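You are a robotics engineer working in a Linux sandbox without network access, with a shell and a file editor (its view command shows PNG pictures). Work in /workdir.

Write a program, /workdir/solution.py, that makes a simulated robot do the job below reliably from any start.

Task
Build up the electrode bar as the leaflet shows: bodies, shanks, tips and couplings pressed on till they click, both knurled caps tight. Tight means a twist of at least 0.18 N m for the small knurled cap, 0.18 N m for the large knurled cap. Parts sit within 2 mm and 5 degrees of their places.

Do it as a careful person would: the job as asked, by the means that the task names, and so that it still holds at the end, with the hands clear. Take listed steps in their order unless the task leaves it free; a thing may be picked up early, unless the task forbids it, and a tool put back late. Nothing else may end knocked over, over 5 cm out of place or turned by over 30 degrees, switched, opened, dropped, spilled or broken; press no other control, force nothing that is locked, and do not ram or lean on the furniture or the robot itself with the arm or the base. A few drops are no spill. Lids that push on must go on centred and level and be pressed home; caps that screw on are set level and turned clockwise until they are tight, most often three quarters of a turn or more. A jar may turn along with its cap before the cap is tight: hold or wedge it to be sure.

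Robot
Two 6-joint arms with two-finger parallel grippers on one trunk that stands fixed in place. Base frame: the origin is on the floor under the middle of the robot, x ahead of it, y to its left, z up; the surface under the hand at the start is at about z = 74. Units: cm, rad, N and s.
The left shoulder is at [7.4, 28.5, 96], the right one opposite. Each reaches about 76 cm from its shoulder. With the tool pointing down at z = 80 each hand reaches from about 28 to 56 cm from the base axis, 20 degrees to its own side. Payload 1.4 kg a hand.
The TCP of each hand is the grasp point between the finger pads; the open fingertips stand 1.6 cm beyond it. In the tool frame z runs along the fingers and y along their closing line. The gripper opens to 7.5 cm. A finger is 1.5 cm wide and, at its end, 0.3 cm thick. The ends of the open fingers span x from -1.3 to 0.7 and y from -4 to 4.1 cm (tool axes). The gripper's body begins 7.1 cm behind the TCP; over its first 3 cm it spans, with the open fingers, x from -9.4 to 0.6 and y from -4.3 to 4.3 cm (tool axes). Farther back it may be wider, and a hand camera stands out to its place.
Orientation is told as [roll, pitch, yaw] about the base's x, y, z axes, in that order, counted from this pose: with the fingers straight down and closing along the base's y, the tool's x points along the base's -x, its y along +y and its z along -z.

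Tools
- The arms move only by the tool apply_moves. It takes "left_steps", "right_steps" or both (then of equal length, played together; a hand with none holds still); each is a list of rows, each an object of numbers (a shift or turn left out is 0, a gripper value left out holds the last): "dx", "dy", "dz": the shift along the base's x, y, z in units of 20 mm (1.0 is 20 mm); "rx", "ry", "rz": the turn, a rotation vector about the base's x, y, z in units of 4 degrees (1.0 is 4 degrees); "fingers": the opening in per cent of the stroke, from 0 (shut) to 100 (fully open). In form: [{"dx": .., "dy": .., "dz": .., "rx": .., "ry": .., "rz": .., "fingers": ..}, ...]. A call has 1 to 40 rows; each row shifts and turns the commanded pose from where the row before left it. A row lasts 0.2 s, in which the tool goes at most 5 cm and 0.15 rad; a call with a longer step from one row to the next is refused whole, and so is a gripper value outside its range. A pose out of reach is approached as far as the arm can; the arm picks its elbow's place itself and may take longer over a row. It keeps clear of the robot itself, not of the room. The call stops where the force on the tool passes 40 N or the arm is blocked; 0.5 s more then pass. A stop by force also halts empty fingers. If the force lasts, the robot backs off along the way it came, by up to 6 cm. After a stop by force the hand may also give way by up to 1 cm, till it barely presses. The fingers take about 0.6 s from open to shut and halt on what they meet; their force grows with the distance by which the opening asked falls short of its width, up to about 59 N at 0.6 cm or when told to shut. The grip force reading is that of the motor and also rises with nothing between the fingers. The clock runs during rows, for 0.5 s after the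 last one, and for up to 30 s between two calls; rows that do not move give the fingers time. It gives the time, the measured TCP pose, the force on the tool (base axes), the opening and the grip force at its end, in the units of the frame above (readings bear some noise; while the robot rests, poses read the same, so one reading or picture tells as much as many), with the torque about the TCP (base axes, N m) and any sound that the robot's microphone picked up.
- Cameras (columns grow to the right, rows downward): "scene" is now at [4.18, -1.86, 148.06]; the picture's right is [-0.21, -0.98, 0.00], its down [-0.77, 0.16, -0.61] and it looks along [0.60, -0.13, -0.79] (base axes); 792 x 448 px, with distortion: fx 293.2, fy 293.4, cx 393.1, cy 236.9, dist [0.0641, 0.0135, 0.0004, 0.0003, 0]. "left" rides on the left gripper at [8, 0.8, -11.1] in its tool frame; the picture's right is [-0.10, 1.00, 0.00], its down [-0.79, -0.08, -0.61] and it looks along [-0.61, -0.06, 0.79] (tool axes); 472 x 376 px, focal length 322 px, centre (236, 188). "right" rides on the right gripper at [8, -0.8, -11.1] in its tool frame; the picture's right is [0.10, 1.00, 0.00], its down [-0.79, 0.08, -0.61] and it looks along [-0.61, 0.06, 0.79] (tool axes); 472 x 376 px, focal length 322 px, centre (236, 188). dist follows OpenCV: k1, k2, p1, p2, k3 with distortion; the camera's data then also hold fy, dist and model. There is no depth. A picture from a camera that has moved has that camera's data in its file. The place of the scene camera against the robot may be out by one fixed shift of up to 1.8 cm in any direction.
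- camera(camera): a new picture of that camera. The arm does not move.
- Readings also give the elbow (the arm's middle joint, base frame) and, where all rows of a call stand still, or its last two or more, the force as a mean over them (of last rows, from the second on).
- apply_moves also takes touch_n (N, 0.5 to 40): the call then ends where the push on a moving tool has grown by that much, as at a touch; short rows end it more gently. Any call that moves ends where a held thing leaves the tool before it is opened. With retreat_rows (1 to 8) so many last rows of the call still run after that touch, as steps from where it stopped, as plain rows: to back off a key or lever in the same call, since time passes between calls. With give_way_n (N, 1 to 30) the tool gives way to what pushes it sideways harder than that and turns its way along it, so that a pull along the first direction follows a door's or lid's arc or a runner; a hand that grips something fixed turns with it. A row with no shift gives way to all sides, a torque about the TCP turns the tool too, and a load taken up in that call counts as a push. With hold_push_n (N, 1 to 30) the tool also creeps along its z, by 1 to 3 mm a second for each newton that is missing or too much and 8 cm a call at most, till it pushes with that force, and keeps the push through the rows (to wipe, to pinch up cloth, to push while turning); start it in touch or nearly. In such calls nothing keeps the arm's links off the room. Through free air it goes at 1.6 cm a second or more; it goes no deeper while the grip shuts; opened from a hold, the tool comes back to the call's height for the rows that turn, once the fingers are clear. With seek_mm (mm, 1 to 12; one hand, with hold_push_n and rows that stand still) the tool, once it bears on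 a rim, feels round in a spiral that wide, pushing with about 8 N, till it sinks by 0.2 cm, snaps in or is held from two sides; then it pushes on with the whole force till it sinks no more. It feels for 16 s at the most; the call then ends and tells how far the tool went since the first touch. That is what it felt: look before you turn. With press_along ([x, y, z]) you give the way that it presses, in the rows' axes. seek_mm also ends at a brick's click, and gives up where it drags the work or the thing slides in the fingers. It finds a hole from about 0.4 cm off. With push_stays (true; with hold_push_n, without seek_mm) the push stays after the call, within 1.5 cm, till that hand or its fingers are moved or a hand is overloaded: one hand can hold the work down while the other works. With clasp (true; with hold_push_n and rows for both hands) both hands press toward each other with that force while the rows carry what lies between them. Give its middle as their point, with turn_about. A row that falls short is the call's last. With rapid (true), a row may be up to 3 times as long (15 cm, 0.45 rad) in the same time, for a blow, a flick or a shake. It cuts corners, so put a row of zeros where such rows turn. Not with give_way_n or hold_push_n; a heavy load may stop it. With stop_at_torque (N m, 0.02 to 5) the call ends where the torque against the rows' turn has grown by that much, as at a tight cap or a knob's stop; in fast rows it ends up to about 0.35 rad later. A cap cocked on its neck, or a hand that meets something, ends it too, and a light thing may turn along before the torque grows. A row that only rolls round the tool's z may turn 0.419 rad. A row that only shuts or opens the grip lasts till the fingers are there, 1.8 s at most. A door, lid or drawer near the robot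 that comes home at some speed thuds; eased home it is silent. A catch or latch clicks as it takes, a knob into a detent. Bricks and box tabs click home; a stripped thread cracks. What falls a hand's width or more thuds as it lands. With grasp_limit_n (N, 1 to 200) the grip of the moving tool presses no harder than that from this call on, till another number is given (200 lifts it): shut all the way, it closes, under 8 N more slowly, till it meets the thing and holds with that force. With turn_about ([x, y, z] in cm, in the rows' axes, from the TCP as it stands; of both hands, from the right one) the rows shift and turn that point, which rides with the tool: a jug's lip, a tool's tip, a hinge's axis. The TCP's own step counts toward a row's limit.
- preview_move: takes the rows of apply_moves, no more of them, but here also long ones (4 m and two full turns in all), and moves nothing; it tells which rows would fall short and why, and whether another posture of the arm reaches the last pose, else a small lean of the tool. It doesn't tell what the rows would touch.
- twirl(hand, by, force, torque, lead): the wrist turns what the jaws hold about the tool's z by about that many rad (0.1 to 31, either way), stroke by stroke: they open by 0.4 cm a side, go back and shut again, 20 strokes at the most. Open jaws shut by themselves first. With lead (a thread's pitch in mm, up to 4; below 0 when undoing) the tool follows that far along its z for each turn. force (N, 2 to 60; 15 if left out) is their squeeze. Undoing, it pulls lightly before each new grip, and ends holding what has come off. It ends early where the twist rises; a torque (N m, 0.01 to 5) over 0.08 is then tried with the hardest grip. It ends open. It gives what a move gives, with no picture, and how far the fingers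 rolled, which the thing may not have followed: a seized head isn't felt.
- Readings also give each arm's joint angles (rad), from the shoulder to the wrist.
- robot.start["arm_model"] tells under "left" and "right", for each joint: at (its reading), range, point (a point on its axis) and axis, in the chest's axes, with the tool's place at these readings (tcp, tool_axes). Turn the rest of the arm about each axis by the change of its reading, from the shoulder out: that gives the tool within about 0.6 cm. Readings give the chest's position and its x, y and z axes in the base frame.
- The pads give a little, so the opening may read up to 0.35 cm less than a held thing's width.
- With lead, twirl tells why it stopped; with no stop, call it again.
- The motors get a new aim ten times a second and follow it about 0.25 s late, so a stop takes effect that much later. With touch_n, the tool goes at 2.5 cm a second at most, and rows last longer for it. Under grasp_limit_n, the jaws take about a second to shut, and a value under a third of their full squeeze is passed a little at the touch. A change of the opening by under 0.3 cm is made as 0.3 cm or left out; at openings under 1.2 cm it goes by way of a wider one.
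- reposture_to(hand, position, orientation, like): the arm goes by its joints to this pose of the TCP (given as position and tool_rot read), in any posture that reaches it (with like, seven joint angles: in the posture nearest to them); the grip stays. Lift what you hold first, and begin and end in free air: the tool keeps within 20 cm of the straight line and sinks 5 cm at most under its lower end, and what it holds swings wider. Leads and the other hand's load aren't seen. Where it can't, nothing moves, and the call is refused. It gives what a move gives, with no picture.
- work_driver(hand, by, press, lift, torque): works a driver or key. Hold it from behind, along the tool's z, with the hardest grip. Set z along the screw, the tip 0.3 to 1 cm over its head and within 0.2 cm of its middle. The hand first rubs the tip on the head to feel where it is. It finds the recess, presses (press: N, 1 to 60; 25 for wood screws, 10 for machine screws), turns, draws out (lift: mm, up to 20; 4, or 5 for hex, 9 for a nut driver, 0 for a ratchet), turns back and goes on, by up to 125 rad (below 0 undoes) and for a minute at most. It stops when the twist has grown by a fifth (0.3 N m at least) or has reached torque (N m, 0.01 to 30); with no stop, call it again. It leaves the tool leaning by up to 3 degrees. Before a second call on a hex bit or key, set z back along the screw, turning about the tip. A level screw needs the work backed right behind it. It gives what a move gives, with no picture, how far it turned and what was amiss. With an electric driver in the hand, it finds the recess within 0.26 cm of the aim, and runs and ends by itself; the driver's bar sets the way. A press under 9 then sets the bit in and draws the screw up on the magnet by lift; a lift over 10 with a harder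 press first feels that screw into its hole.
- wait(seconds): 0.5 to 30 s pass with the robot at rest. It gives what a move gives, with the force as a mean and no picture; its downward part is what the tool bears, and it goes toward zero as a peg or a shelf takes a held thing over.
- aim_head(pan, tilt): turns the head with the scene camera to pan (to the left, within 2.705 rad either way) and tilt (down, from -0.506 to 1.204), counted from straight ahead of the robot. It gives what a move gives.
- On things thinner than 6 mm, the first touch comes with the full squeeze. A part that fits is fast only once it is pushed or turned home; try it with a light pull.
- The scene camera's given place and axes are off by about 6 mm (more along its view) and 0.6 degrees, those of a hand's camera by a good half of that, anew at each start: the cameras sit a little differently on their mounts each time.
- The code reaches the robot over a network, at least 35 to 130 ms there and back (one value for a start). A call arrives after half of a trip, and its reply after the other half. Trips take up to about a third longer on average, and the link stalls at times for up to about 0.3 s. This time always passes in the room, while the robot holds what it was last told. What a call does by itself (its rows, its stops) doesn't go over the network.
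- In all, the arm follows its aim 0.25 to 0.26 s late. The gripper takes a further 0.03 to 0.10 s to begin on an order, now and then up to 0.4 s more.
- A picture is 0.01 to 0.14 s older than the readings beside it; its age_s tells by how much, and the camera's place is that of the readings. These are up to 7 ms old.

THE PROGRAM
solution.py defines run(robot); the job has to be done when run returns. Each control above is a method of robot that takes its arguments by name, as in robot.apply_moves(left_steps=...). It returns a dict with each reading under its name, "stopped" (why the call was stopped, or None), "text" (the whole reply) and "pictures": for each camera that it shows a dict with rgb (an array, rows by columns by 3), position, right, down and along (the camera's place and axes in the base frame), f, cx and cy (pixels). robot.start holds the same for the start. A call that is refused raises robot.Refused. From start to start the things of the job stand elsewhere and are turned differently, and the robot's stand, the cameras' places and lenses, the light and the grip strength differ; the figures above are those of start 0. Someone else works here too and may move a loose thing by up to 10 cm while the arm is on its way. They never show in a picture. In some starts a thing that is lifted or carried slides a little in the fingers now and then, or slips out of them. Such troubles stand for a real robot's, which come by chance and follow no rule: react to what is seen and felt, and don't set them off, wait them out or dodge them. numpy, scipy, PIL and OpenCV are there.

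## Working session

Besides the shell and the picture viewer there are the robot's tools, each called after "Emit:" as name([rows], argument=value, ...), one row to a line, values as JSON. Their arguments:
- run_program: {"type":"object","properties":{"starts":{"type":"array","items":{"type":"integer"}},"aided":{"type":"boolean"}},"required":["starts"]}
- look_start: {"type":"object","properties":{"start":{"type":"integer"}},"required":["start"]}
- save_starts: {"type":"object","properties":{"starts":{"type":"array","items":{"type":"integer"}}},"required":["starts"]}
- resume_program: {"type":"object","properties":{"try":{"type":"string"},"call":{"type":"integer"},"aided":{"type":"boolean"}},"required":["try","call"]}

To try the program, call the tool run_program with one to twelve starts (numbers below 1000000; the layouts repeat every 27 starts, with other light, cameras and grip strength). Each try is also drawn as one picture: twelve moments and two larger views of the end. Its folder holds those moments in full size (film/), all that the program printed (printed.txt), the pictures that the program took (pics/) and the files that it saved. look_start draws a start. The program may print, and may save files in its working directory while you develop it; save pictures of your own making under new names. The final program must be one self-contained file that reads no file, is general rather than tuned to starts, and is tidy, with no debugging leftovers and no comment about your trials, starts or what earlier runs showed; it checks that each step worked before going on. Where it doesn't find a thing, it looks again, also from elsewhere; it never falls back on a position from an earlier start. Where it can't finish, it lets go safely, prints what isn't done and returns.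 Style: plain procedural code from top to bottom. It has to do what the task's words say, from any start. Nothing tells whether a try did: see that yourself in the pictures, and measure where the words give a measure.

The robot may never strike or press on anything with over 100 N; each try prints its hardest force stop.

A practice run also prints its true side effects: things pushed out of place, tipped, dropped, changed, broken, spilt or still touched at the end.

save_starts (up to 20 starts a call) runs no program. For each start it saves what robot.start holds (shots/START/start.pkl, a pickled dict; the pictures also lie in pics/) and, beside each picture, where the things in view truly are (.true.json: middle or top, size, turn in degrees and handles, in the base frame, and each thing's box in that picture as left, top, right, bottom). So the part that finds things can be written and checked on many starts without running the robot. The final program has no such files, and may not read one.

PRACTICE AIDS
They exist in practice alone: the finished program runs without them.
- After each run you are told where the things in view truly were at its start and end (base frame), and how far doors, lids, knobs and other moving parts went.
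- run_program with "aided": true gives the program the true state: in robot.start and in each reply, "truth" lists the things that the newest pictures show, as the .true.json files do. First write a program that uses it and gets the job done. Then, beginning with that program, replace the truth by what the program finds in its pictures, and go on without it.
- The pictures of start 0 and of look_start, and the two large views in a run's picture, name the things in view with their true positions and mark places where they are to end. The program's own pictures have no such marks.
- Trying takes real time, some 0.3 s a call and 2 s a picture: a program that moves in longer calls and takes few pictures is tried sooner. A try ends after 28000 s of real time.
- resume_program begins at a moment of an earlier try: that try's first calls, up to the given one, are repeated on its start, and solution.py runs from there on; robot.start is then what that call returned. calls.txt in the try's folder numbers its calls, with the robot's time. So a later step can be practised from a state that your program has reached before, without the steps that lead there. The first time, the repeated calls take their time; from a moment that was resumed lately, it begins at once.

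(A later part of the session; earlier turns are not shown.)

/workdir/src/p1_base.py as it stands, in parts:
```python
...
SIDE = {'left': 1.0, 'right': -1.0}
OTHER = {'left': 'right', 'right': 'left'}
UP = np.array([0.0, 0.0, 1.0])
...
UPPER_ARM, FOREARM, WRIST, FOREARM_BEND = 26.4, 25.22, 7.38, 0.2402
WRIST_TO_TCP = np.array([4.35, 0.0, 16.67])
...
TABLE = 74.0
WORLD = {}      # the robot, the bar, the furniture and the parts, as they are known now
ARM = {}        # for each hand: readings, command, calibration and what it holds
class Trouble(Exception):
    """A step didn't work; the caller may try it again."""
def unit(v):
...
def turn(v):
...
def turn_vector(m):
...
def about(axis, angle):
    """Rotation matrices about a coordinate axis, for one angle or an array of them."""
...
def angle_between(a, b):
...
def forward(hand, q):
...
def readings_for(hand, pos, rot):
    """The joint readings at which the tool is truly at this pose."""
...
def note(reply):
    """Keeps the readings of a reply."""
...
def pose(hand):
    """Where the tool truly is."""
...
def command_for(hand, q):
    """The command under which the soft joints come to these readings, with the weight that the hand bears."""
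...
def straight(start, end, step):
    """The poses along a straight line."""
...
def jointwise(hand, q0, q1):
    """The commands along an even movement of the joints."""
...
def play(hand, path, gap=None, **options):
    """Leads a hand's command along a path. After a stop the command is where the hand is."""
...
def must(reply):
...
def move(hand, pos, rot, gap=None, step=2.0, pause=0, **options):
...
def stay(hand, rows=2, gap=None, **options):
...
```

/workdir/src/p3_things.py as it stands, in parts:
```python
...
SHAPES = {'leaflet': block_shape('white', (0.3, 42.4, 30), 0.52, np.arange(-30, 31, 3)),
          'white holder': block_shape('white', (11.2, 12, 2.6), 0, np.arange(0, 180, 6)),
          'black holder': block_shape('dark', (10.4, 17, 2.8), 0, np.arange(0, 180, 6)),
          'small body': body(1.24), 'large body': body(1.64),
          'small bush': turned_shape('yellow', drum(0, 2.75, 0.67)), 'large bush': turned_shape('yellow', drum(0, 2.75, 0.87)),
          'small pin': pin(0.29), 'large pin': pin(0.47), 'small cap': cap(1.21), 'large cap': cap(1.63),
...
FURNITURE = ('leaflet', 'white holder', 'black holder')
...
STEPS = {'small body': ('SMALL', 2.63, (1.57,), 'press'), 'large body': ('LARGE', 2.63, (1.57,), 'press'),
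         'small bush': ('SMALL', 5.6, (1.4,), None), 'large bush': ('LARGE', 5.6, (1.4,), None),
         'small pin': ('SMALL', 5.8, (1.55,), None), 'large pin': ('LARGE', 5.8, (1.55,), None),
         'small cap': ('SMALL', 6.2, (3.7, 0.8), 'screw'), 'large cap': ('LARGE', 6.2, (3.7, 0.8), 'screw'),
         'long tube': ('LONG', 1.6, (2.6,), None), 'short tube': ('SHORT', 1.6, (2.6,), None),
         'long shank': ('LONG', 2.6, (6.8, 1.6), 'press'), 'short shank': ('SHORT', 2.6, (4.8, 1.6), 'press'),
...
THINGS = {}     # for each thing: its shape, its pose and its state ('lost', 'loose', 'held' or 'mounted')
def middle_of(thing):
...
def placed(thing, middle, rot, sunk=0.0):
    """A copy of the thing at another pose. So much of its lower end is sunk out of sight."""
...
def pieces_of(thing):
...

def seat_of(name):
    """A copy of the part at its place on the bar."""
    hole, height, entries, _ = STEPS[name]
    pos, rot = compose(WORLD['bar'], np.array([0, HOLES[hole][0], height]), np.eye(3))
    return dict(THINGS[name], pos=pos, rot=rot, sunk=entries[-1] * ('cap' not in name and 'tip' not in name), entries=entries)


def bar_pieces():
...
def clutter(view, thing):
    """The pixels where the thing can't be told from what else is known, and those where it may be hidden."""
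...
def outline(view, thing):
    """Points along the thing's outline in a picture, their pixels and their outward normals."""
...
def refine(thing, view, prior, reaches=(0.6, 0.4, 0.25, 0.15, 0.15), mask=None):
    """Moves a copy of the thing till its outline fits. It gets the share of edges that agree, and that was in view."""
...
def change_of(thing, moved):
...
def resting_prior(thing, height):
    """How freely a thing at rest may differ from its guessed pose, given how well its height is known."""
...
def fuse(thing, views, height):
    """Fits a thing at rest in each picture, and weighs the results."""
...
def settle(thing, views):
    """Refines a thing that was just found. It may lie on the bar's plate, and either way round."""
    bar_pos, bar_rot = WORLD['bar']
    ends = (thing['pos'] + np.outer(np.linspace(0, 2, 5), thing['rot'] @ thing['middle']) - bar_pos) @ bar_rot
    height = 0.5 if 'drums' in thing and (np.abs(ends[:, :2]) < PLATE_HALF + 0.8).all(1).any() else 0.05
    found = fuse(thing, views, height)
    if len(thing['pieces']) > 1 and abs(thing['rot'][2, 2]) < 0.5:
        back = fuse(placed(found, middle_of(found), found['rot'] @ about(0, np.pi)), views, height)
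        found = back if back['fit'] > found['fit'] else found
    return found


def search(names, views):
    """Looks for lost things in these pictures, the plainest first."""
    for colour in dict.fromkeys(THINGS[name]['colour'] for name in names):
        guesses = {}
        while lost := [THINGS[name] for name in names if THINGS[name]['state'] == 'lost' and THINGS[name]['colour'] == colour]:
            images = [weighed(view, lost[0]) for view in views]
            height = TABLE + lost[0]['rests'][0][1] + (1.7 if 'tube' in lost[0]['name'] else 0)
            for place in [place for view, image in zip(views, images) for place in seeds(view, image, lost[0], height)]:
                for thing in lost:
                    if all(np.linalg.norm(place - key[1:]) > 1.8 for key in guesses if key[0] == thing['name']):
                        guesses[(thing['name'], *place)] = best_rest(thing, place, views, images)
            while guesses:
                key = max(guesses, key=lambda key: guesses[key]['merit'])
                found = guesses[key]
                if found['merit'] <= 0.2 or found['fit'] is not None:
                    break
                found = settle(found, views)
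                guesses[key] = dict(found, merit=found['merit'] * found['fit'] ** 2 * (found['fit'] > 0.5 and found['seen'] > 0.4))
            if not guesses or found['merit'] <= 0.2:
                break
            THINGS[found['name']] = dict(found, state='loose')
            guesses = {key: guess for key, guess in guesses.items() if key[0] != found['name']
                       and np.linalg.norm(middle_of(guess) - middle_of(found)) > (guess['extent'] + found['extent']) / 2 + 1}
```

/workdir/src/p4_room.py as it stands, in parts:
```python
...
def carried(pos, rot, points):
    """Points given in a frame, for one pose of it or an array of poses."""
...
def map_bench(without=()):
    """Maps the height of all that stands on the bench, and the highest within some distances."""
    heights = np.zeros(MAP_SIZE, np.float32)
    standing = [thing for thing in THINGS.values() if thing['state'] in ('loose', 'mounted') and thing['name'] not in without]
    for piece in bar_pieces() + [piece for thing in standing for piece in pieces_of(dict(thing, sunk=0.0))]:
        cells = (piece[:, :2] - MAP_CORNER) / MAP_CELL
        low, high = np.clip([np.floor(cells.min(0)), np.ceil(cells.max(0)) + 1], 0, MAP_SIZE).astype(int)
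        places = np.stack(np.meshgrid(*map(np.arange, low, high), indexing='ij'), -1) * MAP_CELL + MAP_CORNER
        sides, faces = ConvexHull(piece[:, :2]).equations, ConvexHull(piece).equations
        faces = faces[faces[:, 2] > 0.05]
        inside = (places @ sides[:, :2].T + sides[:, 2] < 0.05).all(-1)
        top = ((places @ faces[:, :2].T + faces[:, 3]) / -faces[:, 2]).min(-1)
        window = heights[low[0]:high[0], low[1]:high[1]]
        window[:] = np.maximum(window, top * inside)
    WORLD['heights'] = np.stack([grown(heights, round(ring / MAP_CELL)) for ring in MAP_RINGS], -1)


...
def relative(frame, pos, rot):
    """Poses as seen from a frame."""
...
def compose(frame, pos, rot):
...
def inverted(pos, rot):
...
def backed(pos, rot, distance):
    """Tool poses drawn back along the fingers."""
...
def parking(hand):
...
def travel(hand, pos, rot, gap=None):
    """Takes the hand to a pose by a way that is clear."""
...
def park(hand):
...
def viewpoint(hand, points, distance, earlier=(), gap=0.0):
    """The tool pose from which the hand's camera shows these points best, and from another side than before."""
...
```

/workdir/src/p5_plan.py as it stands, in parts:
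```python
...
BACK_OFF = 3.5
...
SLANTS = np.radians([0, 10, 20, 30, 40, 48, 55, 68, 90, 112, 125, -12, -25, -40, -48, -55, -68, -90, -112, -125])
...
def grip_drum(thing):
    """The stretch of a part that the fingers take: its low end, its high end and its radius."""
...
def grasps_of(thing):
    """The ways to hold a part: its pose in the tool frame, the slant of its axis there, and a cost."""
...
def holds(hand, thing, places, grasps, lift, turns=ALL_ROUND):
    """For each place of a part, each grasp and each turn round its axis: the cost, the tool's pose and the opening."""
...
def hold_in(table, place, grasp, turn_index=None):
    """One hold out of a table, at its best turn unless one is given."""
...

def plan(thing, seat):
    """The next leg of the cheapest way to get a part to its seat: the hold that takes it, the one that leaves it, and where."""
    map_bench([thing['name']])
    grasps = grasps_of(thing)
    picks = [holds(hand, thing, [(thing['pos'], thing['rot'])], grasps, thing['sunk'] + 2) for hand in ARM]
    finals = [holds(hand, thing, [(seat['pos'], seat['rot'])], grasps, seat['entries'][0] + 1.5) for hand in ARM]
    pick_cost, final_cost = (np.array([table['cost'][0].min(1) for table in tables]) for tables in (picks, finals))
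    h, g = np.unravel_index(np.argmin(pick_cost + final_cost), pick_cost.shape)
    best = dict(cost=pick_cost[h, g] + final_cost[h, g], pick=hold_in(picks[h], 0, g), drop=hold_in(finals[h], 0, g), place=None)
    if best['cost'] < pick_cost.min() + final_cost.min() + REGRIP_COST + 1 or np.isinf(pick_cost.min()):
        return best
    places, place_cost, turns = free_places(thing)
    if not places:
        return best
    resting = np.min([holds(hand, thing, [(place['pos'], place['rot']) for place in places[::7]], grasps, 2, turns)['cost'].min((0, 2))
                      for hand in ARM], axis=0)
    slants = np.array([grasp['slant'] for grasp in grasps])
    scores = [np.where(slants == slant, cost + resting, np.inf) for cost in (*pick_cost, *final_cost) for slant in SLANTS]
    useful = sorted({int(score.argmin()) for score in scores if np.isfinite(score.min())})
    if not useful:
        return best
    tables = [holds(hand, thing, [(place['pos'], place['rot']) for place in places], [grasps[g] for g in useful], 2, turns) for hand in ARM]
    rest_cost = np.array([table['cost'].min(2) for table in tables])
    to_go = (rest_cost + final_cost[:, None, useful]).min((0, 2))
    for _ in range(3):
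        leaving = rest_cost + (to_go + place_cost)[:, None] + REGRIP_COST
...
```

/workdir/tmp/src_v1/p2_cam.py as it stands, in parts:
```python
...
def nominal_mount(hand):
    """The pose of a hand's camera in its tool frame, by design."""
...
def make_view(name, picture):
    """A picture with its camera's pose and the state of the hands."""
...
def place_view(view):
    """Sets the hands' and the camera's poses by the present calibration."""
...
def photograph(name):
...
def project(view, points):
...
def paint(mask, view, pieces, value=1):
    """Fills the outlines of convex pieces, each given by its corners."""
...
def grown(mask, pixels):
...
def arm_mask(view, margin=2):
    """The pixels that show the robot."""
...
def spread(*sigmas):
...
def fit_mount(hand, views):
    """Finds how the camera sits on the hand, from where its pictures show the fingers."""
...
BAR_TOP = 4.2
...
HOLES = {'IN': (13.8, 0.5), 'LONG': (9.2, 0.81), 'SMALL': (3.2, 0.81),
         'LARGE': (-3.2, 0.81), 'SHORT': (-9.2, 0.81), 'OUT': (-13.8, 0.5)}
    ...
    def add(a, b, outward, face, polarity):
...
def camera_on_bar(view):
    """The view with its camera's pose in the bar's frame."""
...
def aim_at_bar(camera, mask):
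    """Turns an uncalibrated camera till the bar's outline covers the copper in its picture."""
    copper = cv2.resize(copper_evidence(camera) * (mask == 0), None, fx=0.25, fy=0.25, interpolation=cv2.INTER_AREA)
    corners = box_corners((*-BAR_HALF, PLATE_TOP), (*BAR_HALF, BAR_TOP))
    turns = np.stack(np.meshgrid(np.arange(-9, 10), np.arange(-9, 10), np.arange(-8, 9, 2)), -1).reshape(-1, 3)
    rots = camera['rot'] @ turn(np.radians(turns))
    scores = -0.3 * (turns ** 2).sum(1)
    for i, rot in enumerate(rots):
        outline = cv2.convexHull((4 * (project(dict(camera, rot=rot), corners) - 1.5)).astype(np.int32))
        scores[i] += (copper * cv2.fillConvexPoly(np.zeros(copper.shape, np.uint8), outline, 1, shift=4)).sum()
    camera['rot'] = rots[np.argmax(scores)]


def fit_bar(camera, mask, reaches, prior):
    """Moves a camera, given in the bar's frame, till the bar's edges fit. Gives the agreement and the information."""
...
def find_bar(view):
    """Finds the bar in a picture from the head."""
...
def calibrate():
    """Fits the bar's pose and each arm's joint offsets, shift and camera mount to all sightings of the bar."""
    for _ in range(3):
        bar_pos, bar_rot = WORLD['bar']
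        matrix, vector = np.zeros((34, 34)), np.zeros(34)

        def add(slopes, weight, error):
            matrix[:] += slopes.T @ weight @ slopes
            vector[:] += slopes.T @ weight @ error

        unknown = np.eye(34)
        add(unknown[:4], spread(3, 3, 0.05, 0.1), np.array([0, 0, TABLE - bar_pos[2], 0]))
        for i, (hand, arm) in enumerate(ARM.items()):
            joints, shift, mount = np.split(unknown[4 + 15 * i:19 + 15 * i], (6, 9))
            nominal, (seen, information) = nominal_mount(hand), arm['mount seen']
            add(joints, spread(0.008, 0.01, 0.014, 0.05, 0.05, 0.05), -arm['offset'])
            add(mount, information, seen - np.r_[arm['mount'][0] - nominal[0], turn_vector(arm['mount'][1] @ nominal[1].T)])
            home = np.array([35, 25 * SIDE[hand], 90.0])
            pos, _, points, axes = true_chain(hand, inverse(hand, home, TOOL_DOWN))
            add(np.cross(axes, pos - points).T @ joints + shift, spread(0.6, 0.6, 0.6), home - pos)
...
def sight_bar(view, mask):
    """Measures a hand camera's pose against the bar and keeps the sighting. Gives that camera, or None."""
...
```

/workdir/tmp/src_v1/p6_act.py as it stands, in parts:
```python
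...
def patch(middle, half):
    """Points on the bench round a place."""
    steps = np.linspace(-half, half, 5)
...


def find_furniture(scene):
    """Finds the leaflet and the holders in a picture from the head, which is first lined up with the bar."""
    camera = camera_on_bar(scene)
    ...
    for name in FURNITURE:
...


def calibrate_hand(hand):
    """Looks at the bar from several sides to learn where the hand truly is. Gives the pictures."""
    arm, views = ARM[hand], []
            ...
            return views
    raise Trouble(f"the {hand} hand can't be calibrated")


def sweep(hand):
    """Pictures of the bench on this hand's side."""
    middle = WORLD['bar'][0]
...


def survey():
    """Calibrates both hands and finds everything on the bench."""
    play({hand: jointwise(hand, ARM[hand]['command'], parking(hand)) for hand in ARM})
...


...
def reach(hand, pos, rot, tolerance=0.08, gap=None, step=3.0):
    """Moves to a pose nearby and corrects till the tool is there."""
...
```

View /workdir/tmp/a.png

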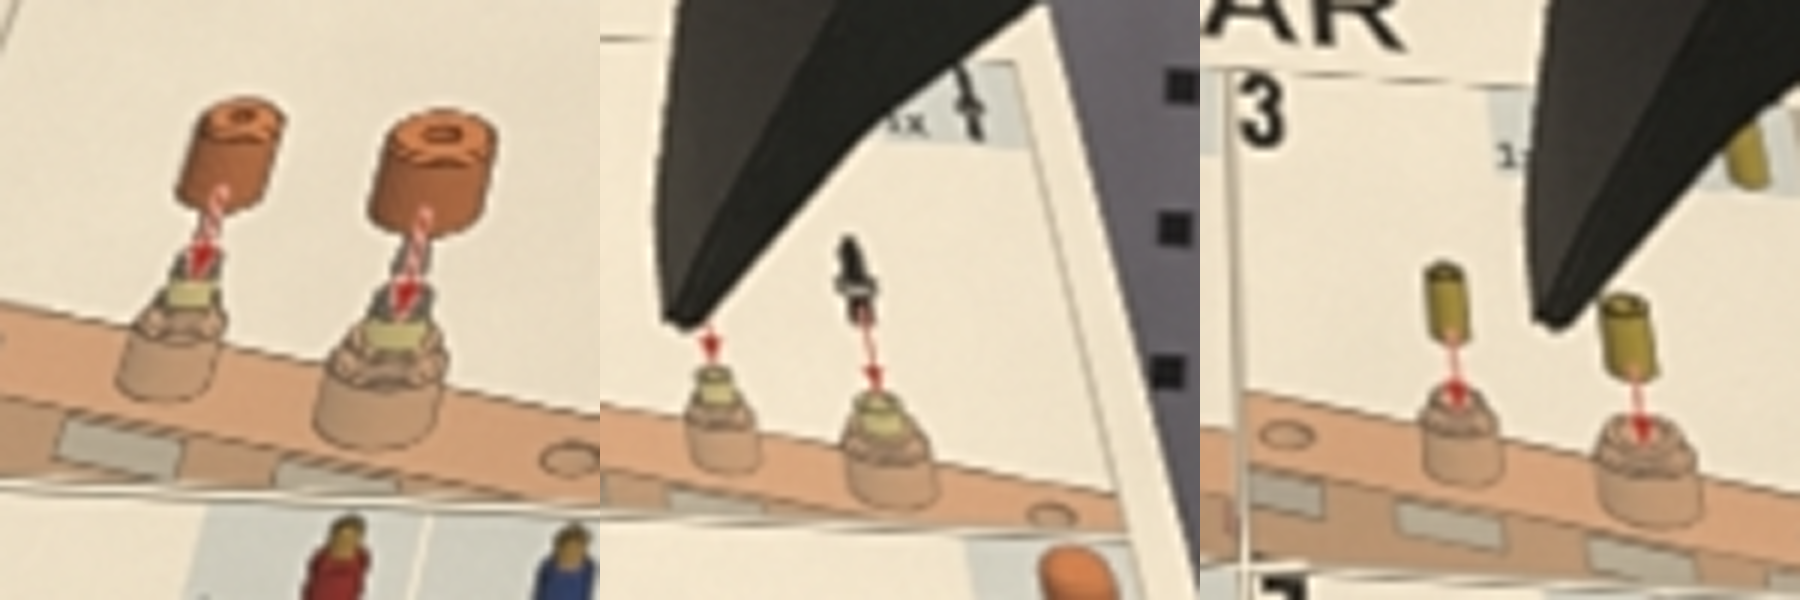

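```bash
cd /workdir && rm src/p6_act.py && cat > src/p6_look.py <<'E'


# ---------------------------------------------------------------------------------------------- looking round

def wake(robot):
    WORLD.update(robot=robot, lens={})
    for name, shape in SHAPES.items():
        THINGS[name] = dict(shape, name=name, state='lost', pos=np.zeros(3), rot=np.eye(3), sunk=0.0)
    for hand in SIDE:
        ARM[hand] = dict(offset=np.zeros(6), shift=np.zeros(3), slack=np.zeros(6), trim=np.zeros(6), mount=nominal_mount(hand),
                         sightings=[], calibrated=False, held=None, weight=0.0)
    note(robot.start)
    for hand, arm in ARM.items():
        arm['command'] = arm['read']
        view = make_view(hand, robot.start['pictures'][hand])
        WORLD['lens'][hand] = dict(f=view['f'], centre=view['centre'], dist=None, size=view['image'].shape[:2])
        fit_mount(hand, [view])


def look(hand, points, distance, earlier=(), gap=0.0):
    """Takes a picture of these points with an empty hand."""
    station = viewpoint(hand, points, distance, earlier, gap)
    park(OTHER[hand])
    travel(hand, *station, gap)
    stay(hand, 1)
    return photograph(hand)


def patch(middle, half):
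    """Points on the bench round a place."""
    steps = np.linspace(-half, half, 5)
    return np.array([(middle[0] + x, middle[1] + y, TABLE + 1.5) for x in steps for y in steps])


def nearer_hand(point):
    return 'left' if point[1] > 0 else 'right'


def find_furniture(scene):
    """Finds the leaflet and the holders in a picture from the head, which is first lined up with the bar."""
    camera = camera_on_bar(scene)
    fit_bar(camera, arm_mask(scene), (8, 6, 4, 3, 2, 2), spread(1.5, 1.5, 1.5, .01, .01, .01))
    scene['pos'], scene['rot'] = compose(WORLD['bar'], camera['pos'], camera['rot'])
    for name in FURNITURE:
        THINGS[name]['state'] = 'lost'
    for name in FURNITURE:
        search([name], [scene])
    map_bench()


def calibrate_hand(hand):
    """Looks at the bar from several sides to learn where the hand truly is. Gives the pictures."""
    arm, views = ARM[hand], []
    line = np.stack(np.meshgrid((-3, 3), np.linspace(-16, 16, 9), [BAR_TOP]), -1).reshape(-1, 3)
    for distance, gap in ((33, 7.5), (28, 0), (26, 3.5), (26, 0), (30, 0), (34, 0)):
        near = line[line[:, 1] * SIDE[hand] > (-20 if distance > 29 else -5)]
        views.append(look(hand, carried(*WORLD['bar'], near), distance, views, gap))
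        fit_mount(hand, views)
        place_view(views[-1])
        sight_bar(views[-1], arm_mask(views[-1], 6))
        calibrate()
        arm['calibrated'] = len(arm['sightings']) > 1
        if len(arm['sightings']) > 3:
            return views
    raise Trouble(f"the {hand} hand can't be calibrated")


def sweep(hand):
    """Pictures of the bench on this hand's side."""
    middle = WORLD['bar'][0]
    places = ((62, 8), (64, 26), (58, 44), (38, 42), (38, 24), (35, 6))
    return [look(hand, patch((x, middle[1] + y * SIDE[hand]), 10), 31) for x, y in places]


def survey():
    """Calibrates both hands and finds everything on the bench."""
    for hand in ('right', 'left'):
        must(play(hand, jointwise(hand, ARM[hand]['q'], readings_for(hand, *parking(hand)))))
    note(WORLD['robot'].aim_head(pan=-0.1, tilt=0.98))
    scene = photograph('scene')
    find_bar(scene)
    find_furniture(scene)
    views = []
    for hand in ARM:
        views += calibrate_hand(hand)
        find_furniture(scene)
        views += sweep(hand)
    for view in views:
        place_view(view)
    for name in FURNITURE:
        THINGS[name].update(settle(THINGS[name], views + [scene]))
    search(list(STEPS), views)
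    found = [middle_of(thing)[:2] for thing in THINGS.values() if thing['state'] == 'loose' and thing['name'] != 'leaflet']
    WORLD['floor'] = ConvexHull(np.vstack(found + [bar_pieces()[1][:, :2]])).equations
    map_bench()


def lost_parts():
    return [name for name in STEPS if THINGS[name]['state'] == 'lost']


def find_again(thing):
    """Looks for a lost part where it was last, then round that place, then all over the bench."""
    last = middle_of(THINGS['black holder'] if 'tube' in thing['name'] and not thing['pos'].any() else thing)
    views = []
    for half, distance in ((6, 22), (12, 32), (12, 32)) if last[0] > 20 else ():
        views.append(look(nearer_hand(last), patch(last, half), distance, views))
        search(lost_parts(), views)
        if thing['state'] != 'lost':
            return
    for hand in (nearer_hand(last), OTHER[nearer_hand(last)]):
        search(lost_parts(), sweep(hand))
        if thing['state'] != 'lost':
            return
    raise Trouble(f"the {thing['name']} is nowhere to be seen")


def examine(thing):
    """Takes close looks at a loose part, till it is plain how it lies."""
    views = []
    map_bench()
    for _ in range(3):
        points = np.vstack(pieces_of(thing))[::7]
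        views.append(look(nearer_hand(points[0]), points + 0.3 * UP, 19, views))
        found = settle(thing, views)
        print('  examine', thing['name'], fmt(middle_of(found)), fmt(found['rot'][:, 2]), 'fit %.2f seen %.2f lead %.2f' % (found['fit'], found['seen'], found['lead']), off_truth(found))  #D
        if found['fit'] > 0.5 and found['seen'] > 0.4:
            thing.update(found)
            if found['lead'] > 0.1:
                return
        elif found['seen'] > 0.4:
            break
    if found['fit'] <= 0.5:
        thing['state'] = 'lost'
        search(lost_parts(), views)
        raise Trouble(f"the {thing['name']} isn't where it was")
E
cat > src/p7_act.py <<'E'


# ---------------------------------------------------------------------------------------------- handling

def raised(station, height):
    return station[0] + height * UP, station[1]


def holder_of(thing):
    return next((hand for hand, arm in ARM.items() if arm['held'] == thing['name']), None)


def track(thing):
    """Sets a held part's pose from its hand's."""
    thing['pos'], thing['rot'] = compose(pose(holder_of(thing)), *thing['grasp'])
    return thing


def tool_for(thing, grasp, near):
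    """The tool pose that holds the part by this grasp, turned round its axis as little as can be from a given one."""
    axis = (near[1] @ grasp[1])[:, 2]
    tilt = np.cross(axis, thing['rot'][:, 2])
    rot = turn(unit(tilt) * angle_between(axis, thing['rot'][:, 2])) @ near[1]
    return thing['pos'] - rot @ grasp[0], rot


def between_fingers(tool, thing):
    """The part's pose in the tool frame, once the fingers have centred it."""
    pos, rot = relative(tool, thing['pos'], thing['rot'])
    return pos * [1, 0, 1], about(1, np.arctan2(rot[0, 2], rot[2, 2]))


def measure_held(thing, view):
    """Finds how a part sits in the fingers, from the picture of the hand that holds it."""
    tool = view['tools'][view['name']]
    track(thing)
    mask = clutter(view, thing)[0]
    if thing['colour'] != 'dark':
        mask &= ~arm_mask(view, 4) | grown(mask & ~arm_mask(view, 4), 6)
    both = np.kron(np.eye(2), tool[1])
    prior = both @ spread(0.25, 0.08, 0.25, 0.01, 0.05, 0.01) @ both.T
    found = refine(thing, view, prior, (0.4, 0.25, 0.15, 0.15), mask)
    print('  held', thing['name'], 'fit %.2f seen %.2f' % (found['fit'], found['seen']), fmt(change_of(thing, found)[:3] @ tool[1]), fmt(np.degrees(change_of(thing, found)[3:] @ tool[1])), 'before', off_truth(thing), 'after', off_truth(found), snap(view, found))  #D
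    if found['fit'] > 0.5:
        thing['grasp'] = relative(tool, found['pos'], found['rot'])


def take(thing, hold):
    """Shuts a hand on a part, after a last look at it from between the fingers."""
    hand, arm = hold['hand'], ARM[hold['hand']]
    park(OTHER[hand])
    map_bench()
    travel(hand, *backed(*hold['tool'], BACK_OFF), hold['gap'])
    reach(hand, *backed(*hold['tool'], BACK_OFF), 0.3)
    view = photograph(hand)
    if thing['state'] == 'loose':
        found = refine(thing, view, resting_prior(thing, 0.2))
        print('  take', thing['name'], 'fit %.2f seen %.2f' % (found['fit'], found['seen']), fmt(change_of(thing, found)[:3]), off_truth(found), snap(view, found))  #D
        if found['fit'] < 0.5:
            thing['examined'] = False
            raise Trouble(f"the {thing['name']} isn't between the fingers")
    else:
        found = dict(thing, **dict(zip(('pos', 'rot'), compose(local_bar(view), *relative(WORLD['bar'], thing['pos'], thing['rot'])))))
    tool = tool_for(found, hold['grasp']['pose'], hold['tool'])
    reach(hand, *backed(*tool, 1.5), 0.2, step=1.0)
    reach(hand, *tool, 0.15, step=0.8)
    grasp = between_fingers(pose(hand), found)
    show(hand, 'at', tool)  #D
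    must(stay(hand, 1, 0.0))
    width = 2 * grip_drum(thing)[2]
    show(hand, 'shut %.2f' % width, tool)  #D
    if abs(arm['gap'] - width) > 0.3:
        back_away(hand, hold['gap'])
        thing['examined'] = False
        raise Trouble(f"the fingers didn't close on the {thing['name']}")
    thing['grasp'], arm['held'] = grasp, thing['name']


def back_away(hand, gap):
    """Stops pressing, opens the fingers and draws them back."""
    arm = ARM[hand]
    arm.update(held=None, weight=0.0, trim=np.zeros(6))
    play(hand, [arm['read']] * 2)
    stay(hand, 1, gap)
    move(hand, *backed(*pose(hand), BACK_OFF), step=1.0)


def pick(thing, hold):
    hand = hold['hand']
    take(thing, hold)
    height = thing['sunk'] + 2
    thing.update(state='held', sunk=0.0)
    ARM[hand]['weight'] = weight_of(thing)
    must(move(hand, *raised(pose(hand), height), step=0.8, pause=2))
    measure_held(thing, photograph(hand))


def set_down(thing, hold, place):
    """Puts a held part on the bench, to be taken anew."""
    hand = hold['hand']
    travel(hand, *raised(hold['tool'], 2))
    reach(hand, *raised(hold['tool'], 2), 0.3)
    measure_held(thing, photograph(hand))
    tool = tool_for(place, thing['grasp'], hold['tool'])
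    reach(hand, *raised(tool, 0.7), 0.2, step=0.8)
    must(move(hand, *raised(tool, -0.5), step=0.3, pause=1))
    show(hand, 'down', tool)  #D
    middle = middle_of(track(thing))
    thing.update(placed(thing, np.r_[middle[:2], middle_of(place)[2]], place['rot']), state='loose', examined=False)
    back_away(hand, hold['gap'])


def local_bar(view):
    """The bar's pose as a hand's picture shows it. Near this posture it cancels what the arm's model misses."""
    mask = arm_mask(view, 4)
    for thing in THINGS.values():
        if thing['state'] != 'lost' and thing['name'] != 'leaflet':
            mask |= grown(paint(np.zeros_like(mask), view, pieces_of(track(thing) if holder_of(thing) else thing)), 4)
    camera = sight_bar(view, mask)
    if camera is None:
        print('  no sighting')  #D
        return WORLD['bar']
    calibrate()
    place_view(view)
    return compose((view['pos'], view['rot']), *inverted(camera['pos'], camera['rot']))


SEARCH = [(0, 0)] + [(r * np.cos(a), r * np.sin(a)) for r, count in ((0.2, 6), (0.38, 10))
                     for a in np.arange(count) * 2 * np.pi / count]


def insert(thing, hold):
    """Lowers a held part into or onto its place. Where it meets a rim, it is tried a little to each side."""
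    hand = hold['hand']
    entries = STEPS[thing['name']][2]
    travel(hand, *raised(hold['tool'], entries[0] + 1.3))
    reach(hand, *raised(hold['tool'], entries[0] + 1.3), 0.3)
    view = photograph(hand)
    seat = seat_of(thing['name'], local_bar(view))
    print('  seat', fmt(seat['pos'] - seat_of(thing['name'])['pos']), fmt(np.degrees(seat['rot'][:2, 2])))  #D
    measure_held(thing, view)
    tool = tool_for(seat, thing['grasp'], hold['tool'])
    for entry in entries:
        for x, y in SEARCH:
            aim = (tool[0] + [x, y, 0], tool[1])
            reach(hand, *raised(aim, entry + 0.6), 0.08, thing['grasp'][0], 0.8)
            before = track(thing)['pos'] - seat['pos']  #D
            must(move(hand, *raised(aim, max(entry - 1.4, -0.4)), step=0.25, pause=1))
            height = track(thing)['pos'][2] - seat['pos'][2]
            print('  peck', entry, fmt([x, y]), 'from', fmt(before), 'to', fmt(thing['pos'] - seat['pos']), 'F', fmt(ARM[hand]['force']))  #D
            if height < entry - 0.55:
                tool = aim
                break
        else:
            raise Trouble(f"the {thing['name']} doesn't go in")
    must(move(hand, *raised(tool, -0.5), step=0.4, pause=1))
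    print('  in', fmt(track(thing)['pos'] - seat['pos']), 'F', fmt(ARM[hand]['force']))  #D
    thing.update(seat_of(thing['name']), state='set')
    if STEPS[thing['name']][3] != 'press' or lever(*pose(hand)) > 8:
        back_away(hand, hold['gap'])
        photograph(hand)  #D
        print('  left', off_truth(thing))  #D


def press(thing):
    """Pushes a part straight down, harder and harder, till it clicks."""
    if not holder_of(thing):
        take(thing, pressing_hold(thing))
    hand = holder_of(thing)
    arm, heard = ARM[hand], False
    start = arm['q']
    for force in (8, 14, 19, 23, 27, 31, 35, 40):
        arm['weight'] = -force
        reply = play(hand, straight(arm['command'], command_for(hand, start), 0.5) + [command_for(hand, start)] * 3)
        heard = 'snap' in reply['text']
        print('  press', force, fmt(reply.get(hand + '_mean force', arm['force'])), 'moved', fmt(arm['read'][0] - forward(hand, start)[0]), heard)  #D
        if heard or reply['stopped'] or np.linalg.norm(arm['force']) > 35:
            break
    arm['weight'] = 0.0
    play(hand, straight(arm['command'], forward(hand, start), 0.8))
    back_away(hand, 2 * grip_drum(thing)[2] + 1.2)
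    photograph(hand)  #D
    print('  left', off_truth(thing))  #D
    if not heard:
        raise Trouble(f"the {thing['name']} didn't click")


def advance(thing):
    """Does the next thing that a part needs."""
    if thing['state'] == 'lost':
        find_again(thing)
    elif thing['state'] == 'set':
        {'press': press, 'screw': screw, None: lambda thing: None}[STEPS[thing['name']][3]](thing)
        thing['state'] = 'mounted'
    elif thing['state'] == 'loose' and not thing.get('examined'):
        examine(thing)
        thing['examined'] = True
    else:
        leg = plan(thing, seat_of(thing['name']), holder_of(thing))
        print('  plan', described(leg))  #D
        if np.isinf(leg['cost']):
            raise Trouble(f"there is no way to bring the {thing['name']} to its place")
        if thing['state'] == 'loose':
            pick(thing, leg['pick'])
        elif leg['place'] is None:
            insert(thing, leg['drop'])
        else:
            set_down(thing, leg['drop'], leg['place'])


def screw(thing):
    raise NotImplementedError
E
python3 - <<'E'
import re
def sub(f,a,b):
    s=open(f).read(); assert s.count(a)==1,(f,a,s.count(a)); open(f,'w').write(s.replace(a,b))
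sub('src/p3_things.py','''def seat_of(name):''','''def weight_of(thing):
    low, high, radius = thing['drums'].T
    return np.pi * radius ** 2 @ (high - low) * (0.065 if thing['colour'] == 'copper' else 0.02)


def seat_of(name, bar=None):''')
sub('src/p3_things.py',"compose(WORLD['bar'], np.array([0, HOLES[hole][0], height]), np.eye(3))","compose(bar or WORLD['bar'], np.array([0, HOLES[hole][0], height]), np.eye(3))")
sub('src/p3_things.py','''    found = fuse(thing, views, height)
''','''    found = dict(fuse(thing, views, height), lead=1.0)
''')
sub('src/p3_things.py',"found = back if back['fit'] > found['fit'] else found","found = dict(back if back['fit'] > found['fit'] else found, lead=abs(back['fit'] - found['fit']))")
sub('src/p3_things.py',"THINGS[found['name']] = dict(found, state='loose')","THINGS[found['name']].update(found, state='loose', examined=False)")
sub('src/p4_room.py',"thing['state'] in ('loose', 'mounted')","thing['state'] not in ('lost', 'held')")
sub('src/p2_cam.py',"add(unknown[:4], spread(3, 3, 0.05, 0.1), np.array([0, 0, TABLE - bar_pos[2], 0]))","""if 'floor' in WORLD:
            add(unknown[:4], spread(1e-3, 1e-3, 1e-3, 1e-4), np.zeros(4))
        add(unknown[:4], spread(3, 3, 0.05, 0.1), np.array([0, 0, TABLE - bar_pos[2], 0]))""")
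sub('src/p5_plan.py','''def plan(thing, seat):''','''def lever(pos, rot):
    """How far the wrist's first joint is to the side of a tool that pushes down."""
    return np.linalg.norm((rot @ (WRIST_TO_TCP + [0, 0, WRIST]))[..., :2], axis=-1)


def pressing_hold(thing):
    """The hold in which a part on the bar is best pushed down."""
    map_bench([thing['name']])
    grasps, options = [grasp for grasp in grasps_of(thing) if abs(grasp['slant']) < 0.9], []
    for hand in ARM:
        table = holds(hand, thing, [(thing['pos'], thing['rot'])], grasps, 0)
        table['cost'] += 0.25 * lever(table['pos'], table['rot'])
        options.append(hold_in(table, 0, table['cost'][0].min(1).argmin()))
    return min(options, key=lambda hold: hold['cost'])


def plan(thing, seat, holder):''')
sub('src/p5_plan.py','''    grasps = grasps_of(thing)
    picks = [''','''    grasps = grasps_of(thing)
    if holder:
        grasps.append(dict(pose=thing['grasp'], slant=np.inf, level=0.0, cost=0.0))
    picks = [''')
sub('src/p5_plan.py','''for tables in (picks, finals))
''','''for tables in (picks, finals))
    if holder:
        pick_cost[:] = np.inf
        pick_cost[list(ARM).index(holder), -1] = 0
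''')
sub('src/p5_plan.py',"for cost in (*pick_cost, *final_cost) for slant in SLANTS]","for cost in (*pick_cost, *final_cost) for slant in set(slants)]")
E
cat > dev_x1.py <<'E'


def save(tag):
    import pickle
    pickle.dump((WORLD['robot'].n, {k: v for k, v in WORLD.items() if k not in ('robot', 'heights')}, ARM, THINGS), open(f"state_{tag.replace(' ', '_')}.pkl", 'wb')); print('saved', tag, WORLD['robot'].n)
def load(robot, path):
    import pickle
    n, w, a, t = pickle.load(open(path, 'rb')); WORLD.update(w, robot=robot); ARM.update(a); THINGS.update(t); robot.n = n
    for name, thing in THINGS.items(): thing.update(SHAPES[name])
    note(robot.start); map_bench()
def fmt(v): return '(' + ' '.join(('%.2f' % x if abs(x) < 9.9 else '%.1f' % x) for x in np.ravel(v)) + ')'
def show(hand, tag, target=None):
    p, r = pose(hand); a = ARM[hand]
    print(f"  #{WORLD['robot'].n}", tag, fmt(p) if target is None else 'err ' + fmt(p - target[0]) + ' %.1fdeg' % np.degrees(np.linalg.norm(turn_vector(r @ target[1].T))), 'gap', a['gap'])
def true_of(name):
    w = name.split()
    return [t for t in WORLD['robot'].truth or [] if t['name'].split()[-1] == w[-1] and (w[-1] == 'tip' or t['name'].split()[0] == w[0])]
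def off_truth(thing):
    c = true_of(thing['name']); m = middle_of(thing)
    if not c: return ''
    u = min(c, key=lambda u: np.linalg.norm(u['centre'] - m))
    return 'T[%s t%.0f/%d]' % (' '.join('%.2f' % x for x in m - u['centre']), np.degrees(angle_between(thing['rot'][:, 2], UP)), u['tilt'])
def snap(view, thing, half=4.0, size=240):
    import os
    os.makedirs('snap', exist_ok=True)
    m = middle_of(thing); c = project(view, m); r = max(half, .7 * thing['extent']) * view['f'] / np.linalg.norm(m - view['pos']); k = size / (2 * r)
    M = np.array([[-k, 0, size / 2 + k * c[0]], [0, -k, size / 2 + k * c[1]]])
    im = cv2.warpAffine(np.clip(view['image'], 0, 255).astype(np.uint8), M, (size, size), flags=cv2.INTER_CUBIC)
    for p in outline(view, thing)[1]: cv2.circle(im, tuple(int(round(x)) for x in M @ np.r_[p, 1]), 0, (255, 0, 255), 1)
    cv2.imwrite('snap/%04d.png' % WORLD['robot'].n, im[..., ::-1])
    import pickle
    pickle.dump(({k: v for k, v in view.items() if k not in ('image', 'colours')}, {k: v for k, v in WORLD.items() if k not in ('robot', 'heights')}, ARM, THINGS, thing, WORLD['robot'].truth), open('snap/%04d.pkl' % WORLD['robot'].n, 'wb'))
    return '#%d' % WORLD['robot'].n
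def described(leg):
    def d(h): return '%s s%.0f l%.1f c%.1f yaw%.0f' % (h['hand'][0], np.degrees(h['grasp']['slant']), h['grasp']['level'], h['cost'], np.degrees(np.arctan2(-h['tool'][1][1, 0], -h['tool'][1][0, 0])))
    return '%.1f %s -> %s %s' % (leg['cost'], d(leg['pick']), d(leg['drop']), '' if leg['place'] is None else fmt(middle_of(leg['place'])))
def report():
    for h, a in ARM.items(): print(h, len(a['sightings']), fmt(np.degrees(a['offset'])), fmt(a['shift']), fmt(a['mount'][0]))
    print('bar', fmt(WORLD['bar'][0]), fmt(np.degrees(turn_vector(WORLD['bar'][1]))), 'lost', lost_parts())
def x_do(names):
    for name in names:
        print('==', name, 't', WORLD['robot'].t)
        for _ in range(14):
            if THINGS[name]['state'] == 'mounted': break
            if THINGS[name]['state'] == 'set': save(name + ' set')
            advance(THINGS[name])
        save(name)
E
cat > dev_m.py <<'E'
def main(robot):
    wake(robot); survey(); report(); save('survey')
    x_do(list(STEPS)[:6])
E
./build.sh dev_x1.py dev_m.py; grep -n "#D" build.sh; echo ok
```

```text
1677 solution.py
ok
```

Emit:
run_program(starts=[1,3], aided=true)

```text
start 1: the program ran to its end; ended at 220 s after 136 calls; force stops 0; side effects: none; picture: runs/012_start1/film.png
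truly, at the start (base frame, cm): long water tube middle [44.2, 20.0, 78.5], turned -82.0 degrees; short water tube middle [50.1, 20.9, 77.5], turned -82.0 degrees; small insulating bush middle [33.6, 13.2, 75.4], turned 108.0 degrees; small ceramic pin middle [40.8, -41.1, 76.1], turned -112.0 degrees; large insulating bush middle [57.5, -0.9, 75.4], turned -105.0 degrees; large ceramic pin middle [42.3, -48.1, 76.1], turned -52.0 degrees; long copper shank middle [42.5, 10.1, 75.1], turned -36.0 degrees; domed welding tip middle [70.0, 11.4, 75.1], turned 151.0 degrees; short copper shank middle [52.4, 28.4, 75.1], turned -18.0 degrees; domed welding tip middle [32.8, 6.7, 75.1], turned -144.0 degrees; small knurled cap middle [35.3, -28.3, 75.4], turned 118.0 degrees; large electrode body middle [58.9, -25.3, 75.7], turned -128.0 degrees; large knurled cap middle [42.3, -30.9, 75.4], turned -171.0 degrees; blue water coupling middle [32.7, -1.3, 75.0], turned -33.0 degrees; red water coupling middle [39.8, 4.5, 75.0], turned -177.0 degrees; black shank holder middle [50.5, 18.1, 75.4], turned -82.0 degrees
truly, at the end (base frame, cm): long water tube middle [44.2, 20.0, 78.5], turned -82.0 degrees; short water tube middle [50.1, 20.9, 77.5], turned -82.0 degrees; small insulating bush middle [33.6, 13.2, 75.4], turned 108.0 degrees; large insulating bush middle [57.5, -0.9, 75.4], turned -105.0 degrees; large ceramic pin middle [42.3, -48.1, 76.1], turned -52.0 degrees; long copper shank middle [42.5, 10.1, 75.1], turned -36.0 degrees; domed welding tip middle [70.0, 11.4, 75.1], turned 151.0 degrees; short copper shank middle [52.4, 28.4, 75.1], turned -18.0 degrees; domed welding tip middle [32.8, 6.7, 75.1], turned -144.0 degrees; small electrode body middle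 [48.0, -7.8, 78.9], turned 165.0 degrees; small knurled cap middle [35.3, -28.3, 75.4], turned 118.0 degrees; large electrode body middle [58.9, -25.3, 75.7], turned -128.0 degrees; blue water coupling middle [32.7, -1.3, 75.0], turned -33.0 degrees; red water coupling middle [39.8, 4.5, 75.0], turned -177.0 degrees; leaflet middle [75.0, -14.6, 87.3], turned -94.0 degrees; black shank holder middle [50.5, 18.1, 75.4], turned -82.0 degrees
CRASH

start 3: the program ran to its end; ended at 216 s after 133 calls; force stops 0; side effects: none; picture: runs/012_start3/film.png
truly, at the start (base frame, cm): long water tube middle [36.1, 18.9, 78.5], turned -103.0 degrees; short water tube middle [42.0, 17.5, 77.5], turned -103.0 degrees; small insulating bush middle [57.0, -28.3, 75.4], turned -35.0 degrees; small ceramic pin middle [59.9, -22.5, 76.1], turned 0.0 degrees; large insulating bush middle [62.9, -16.1, 75.4], turned 136.0 degrees; large ceramic pin middle [68.6, -32.0, 76.1], turned -53.0 degrees; long copper shank middle [53.3, 29.2, 75.1], turned -56.0 degrees; domed welding tip middle [64.4, -9.9, 75.1], turned 137.0 degrees; short copper shank middle [32.4, -14.5, 75.1], turned -117.0 degrees; domed welding tip middle [38.0, -18.8, 75.1], turned 40.0 degrees; small electrode body middle [55.6, -6.1, 75.3], turned -60.0 degrees; small knurled cap middle [33.5, 0.1, 75.4], turned -55.0 degrees; large electrode body middle [32.7, -19.6, 75.7], turned 101.0 degrees; large knurled cap middle [38.3, -51.7, 75.4], turned 98.0 degrees; blue water coupling middle [39.7, -9.1, 75.0], turned 99.0 degrees; red water coupling middle [56.0, -16.5, 75.0], turned -149.0 degrees
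truly, at the end (base frame, cm): long water tube middle [36.1, 18.9, 78.5], turned -103.0 degrees; short water tube middle [42.0, 17.5, 77.5], turned -103.0 degrees; small insulating bush middle [57.0, -28.3, 75.4], turned -35.0 degrees; small ceramic pin middle [59.9, -22.5, 76.1], turned 0.0 degrees; large insulating bush middle [62.9, -16.1, 75.4], turned 136.0 degrees; long copper shank middle [53.3, 29.2, 75.1], turned -56.0 degrees; domed welding tip middle [64.4, -9.9, 75.1], turned 137.0 degrees; short copper shank middle [32.4, -14.5, 75.1], turned -117.0 degrees; domed welding tip middle [38.0, -18.8, 75.1], turned 40.0 degrees; small electrode body middle [48.0, -7.8, 78.8], turned -176.0 degrees; small knurled cap middle [33.5, 0.1, 75.4], turned -55.0 degrees; large electrode body middle [32.7, -19.6, 75.7], turned 101.0 degrees; large knurled cap middle [38.3, -51.7, 75.4], turned 98.0 degrees; blue water coupling middle [39.7, -9.1, 75.0], turned 99.0 degrees; red water coupling middle [56.0, -16.5, 75.0], turned -149.0 degrees; black shank holder middle [41.3, 14.8, 75.4], turned -103.0 degrees
CRASH
```

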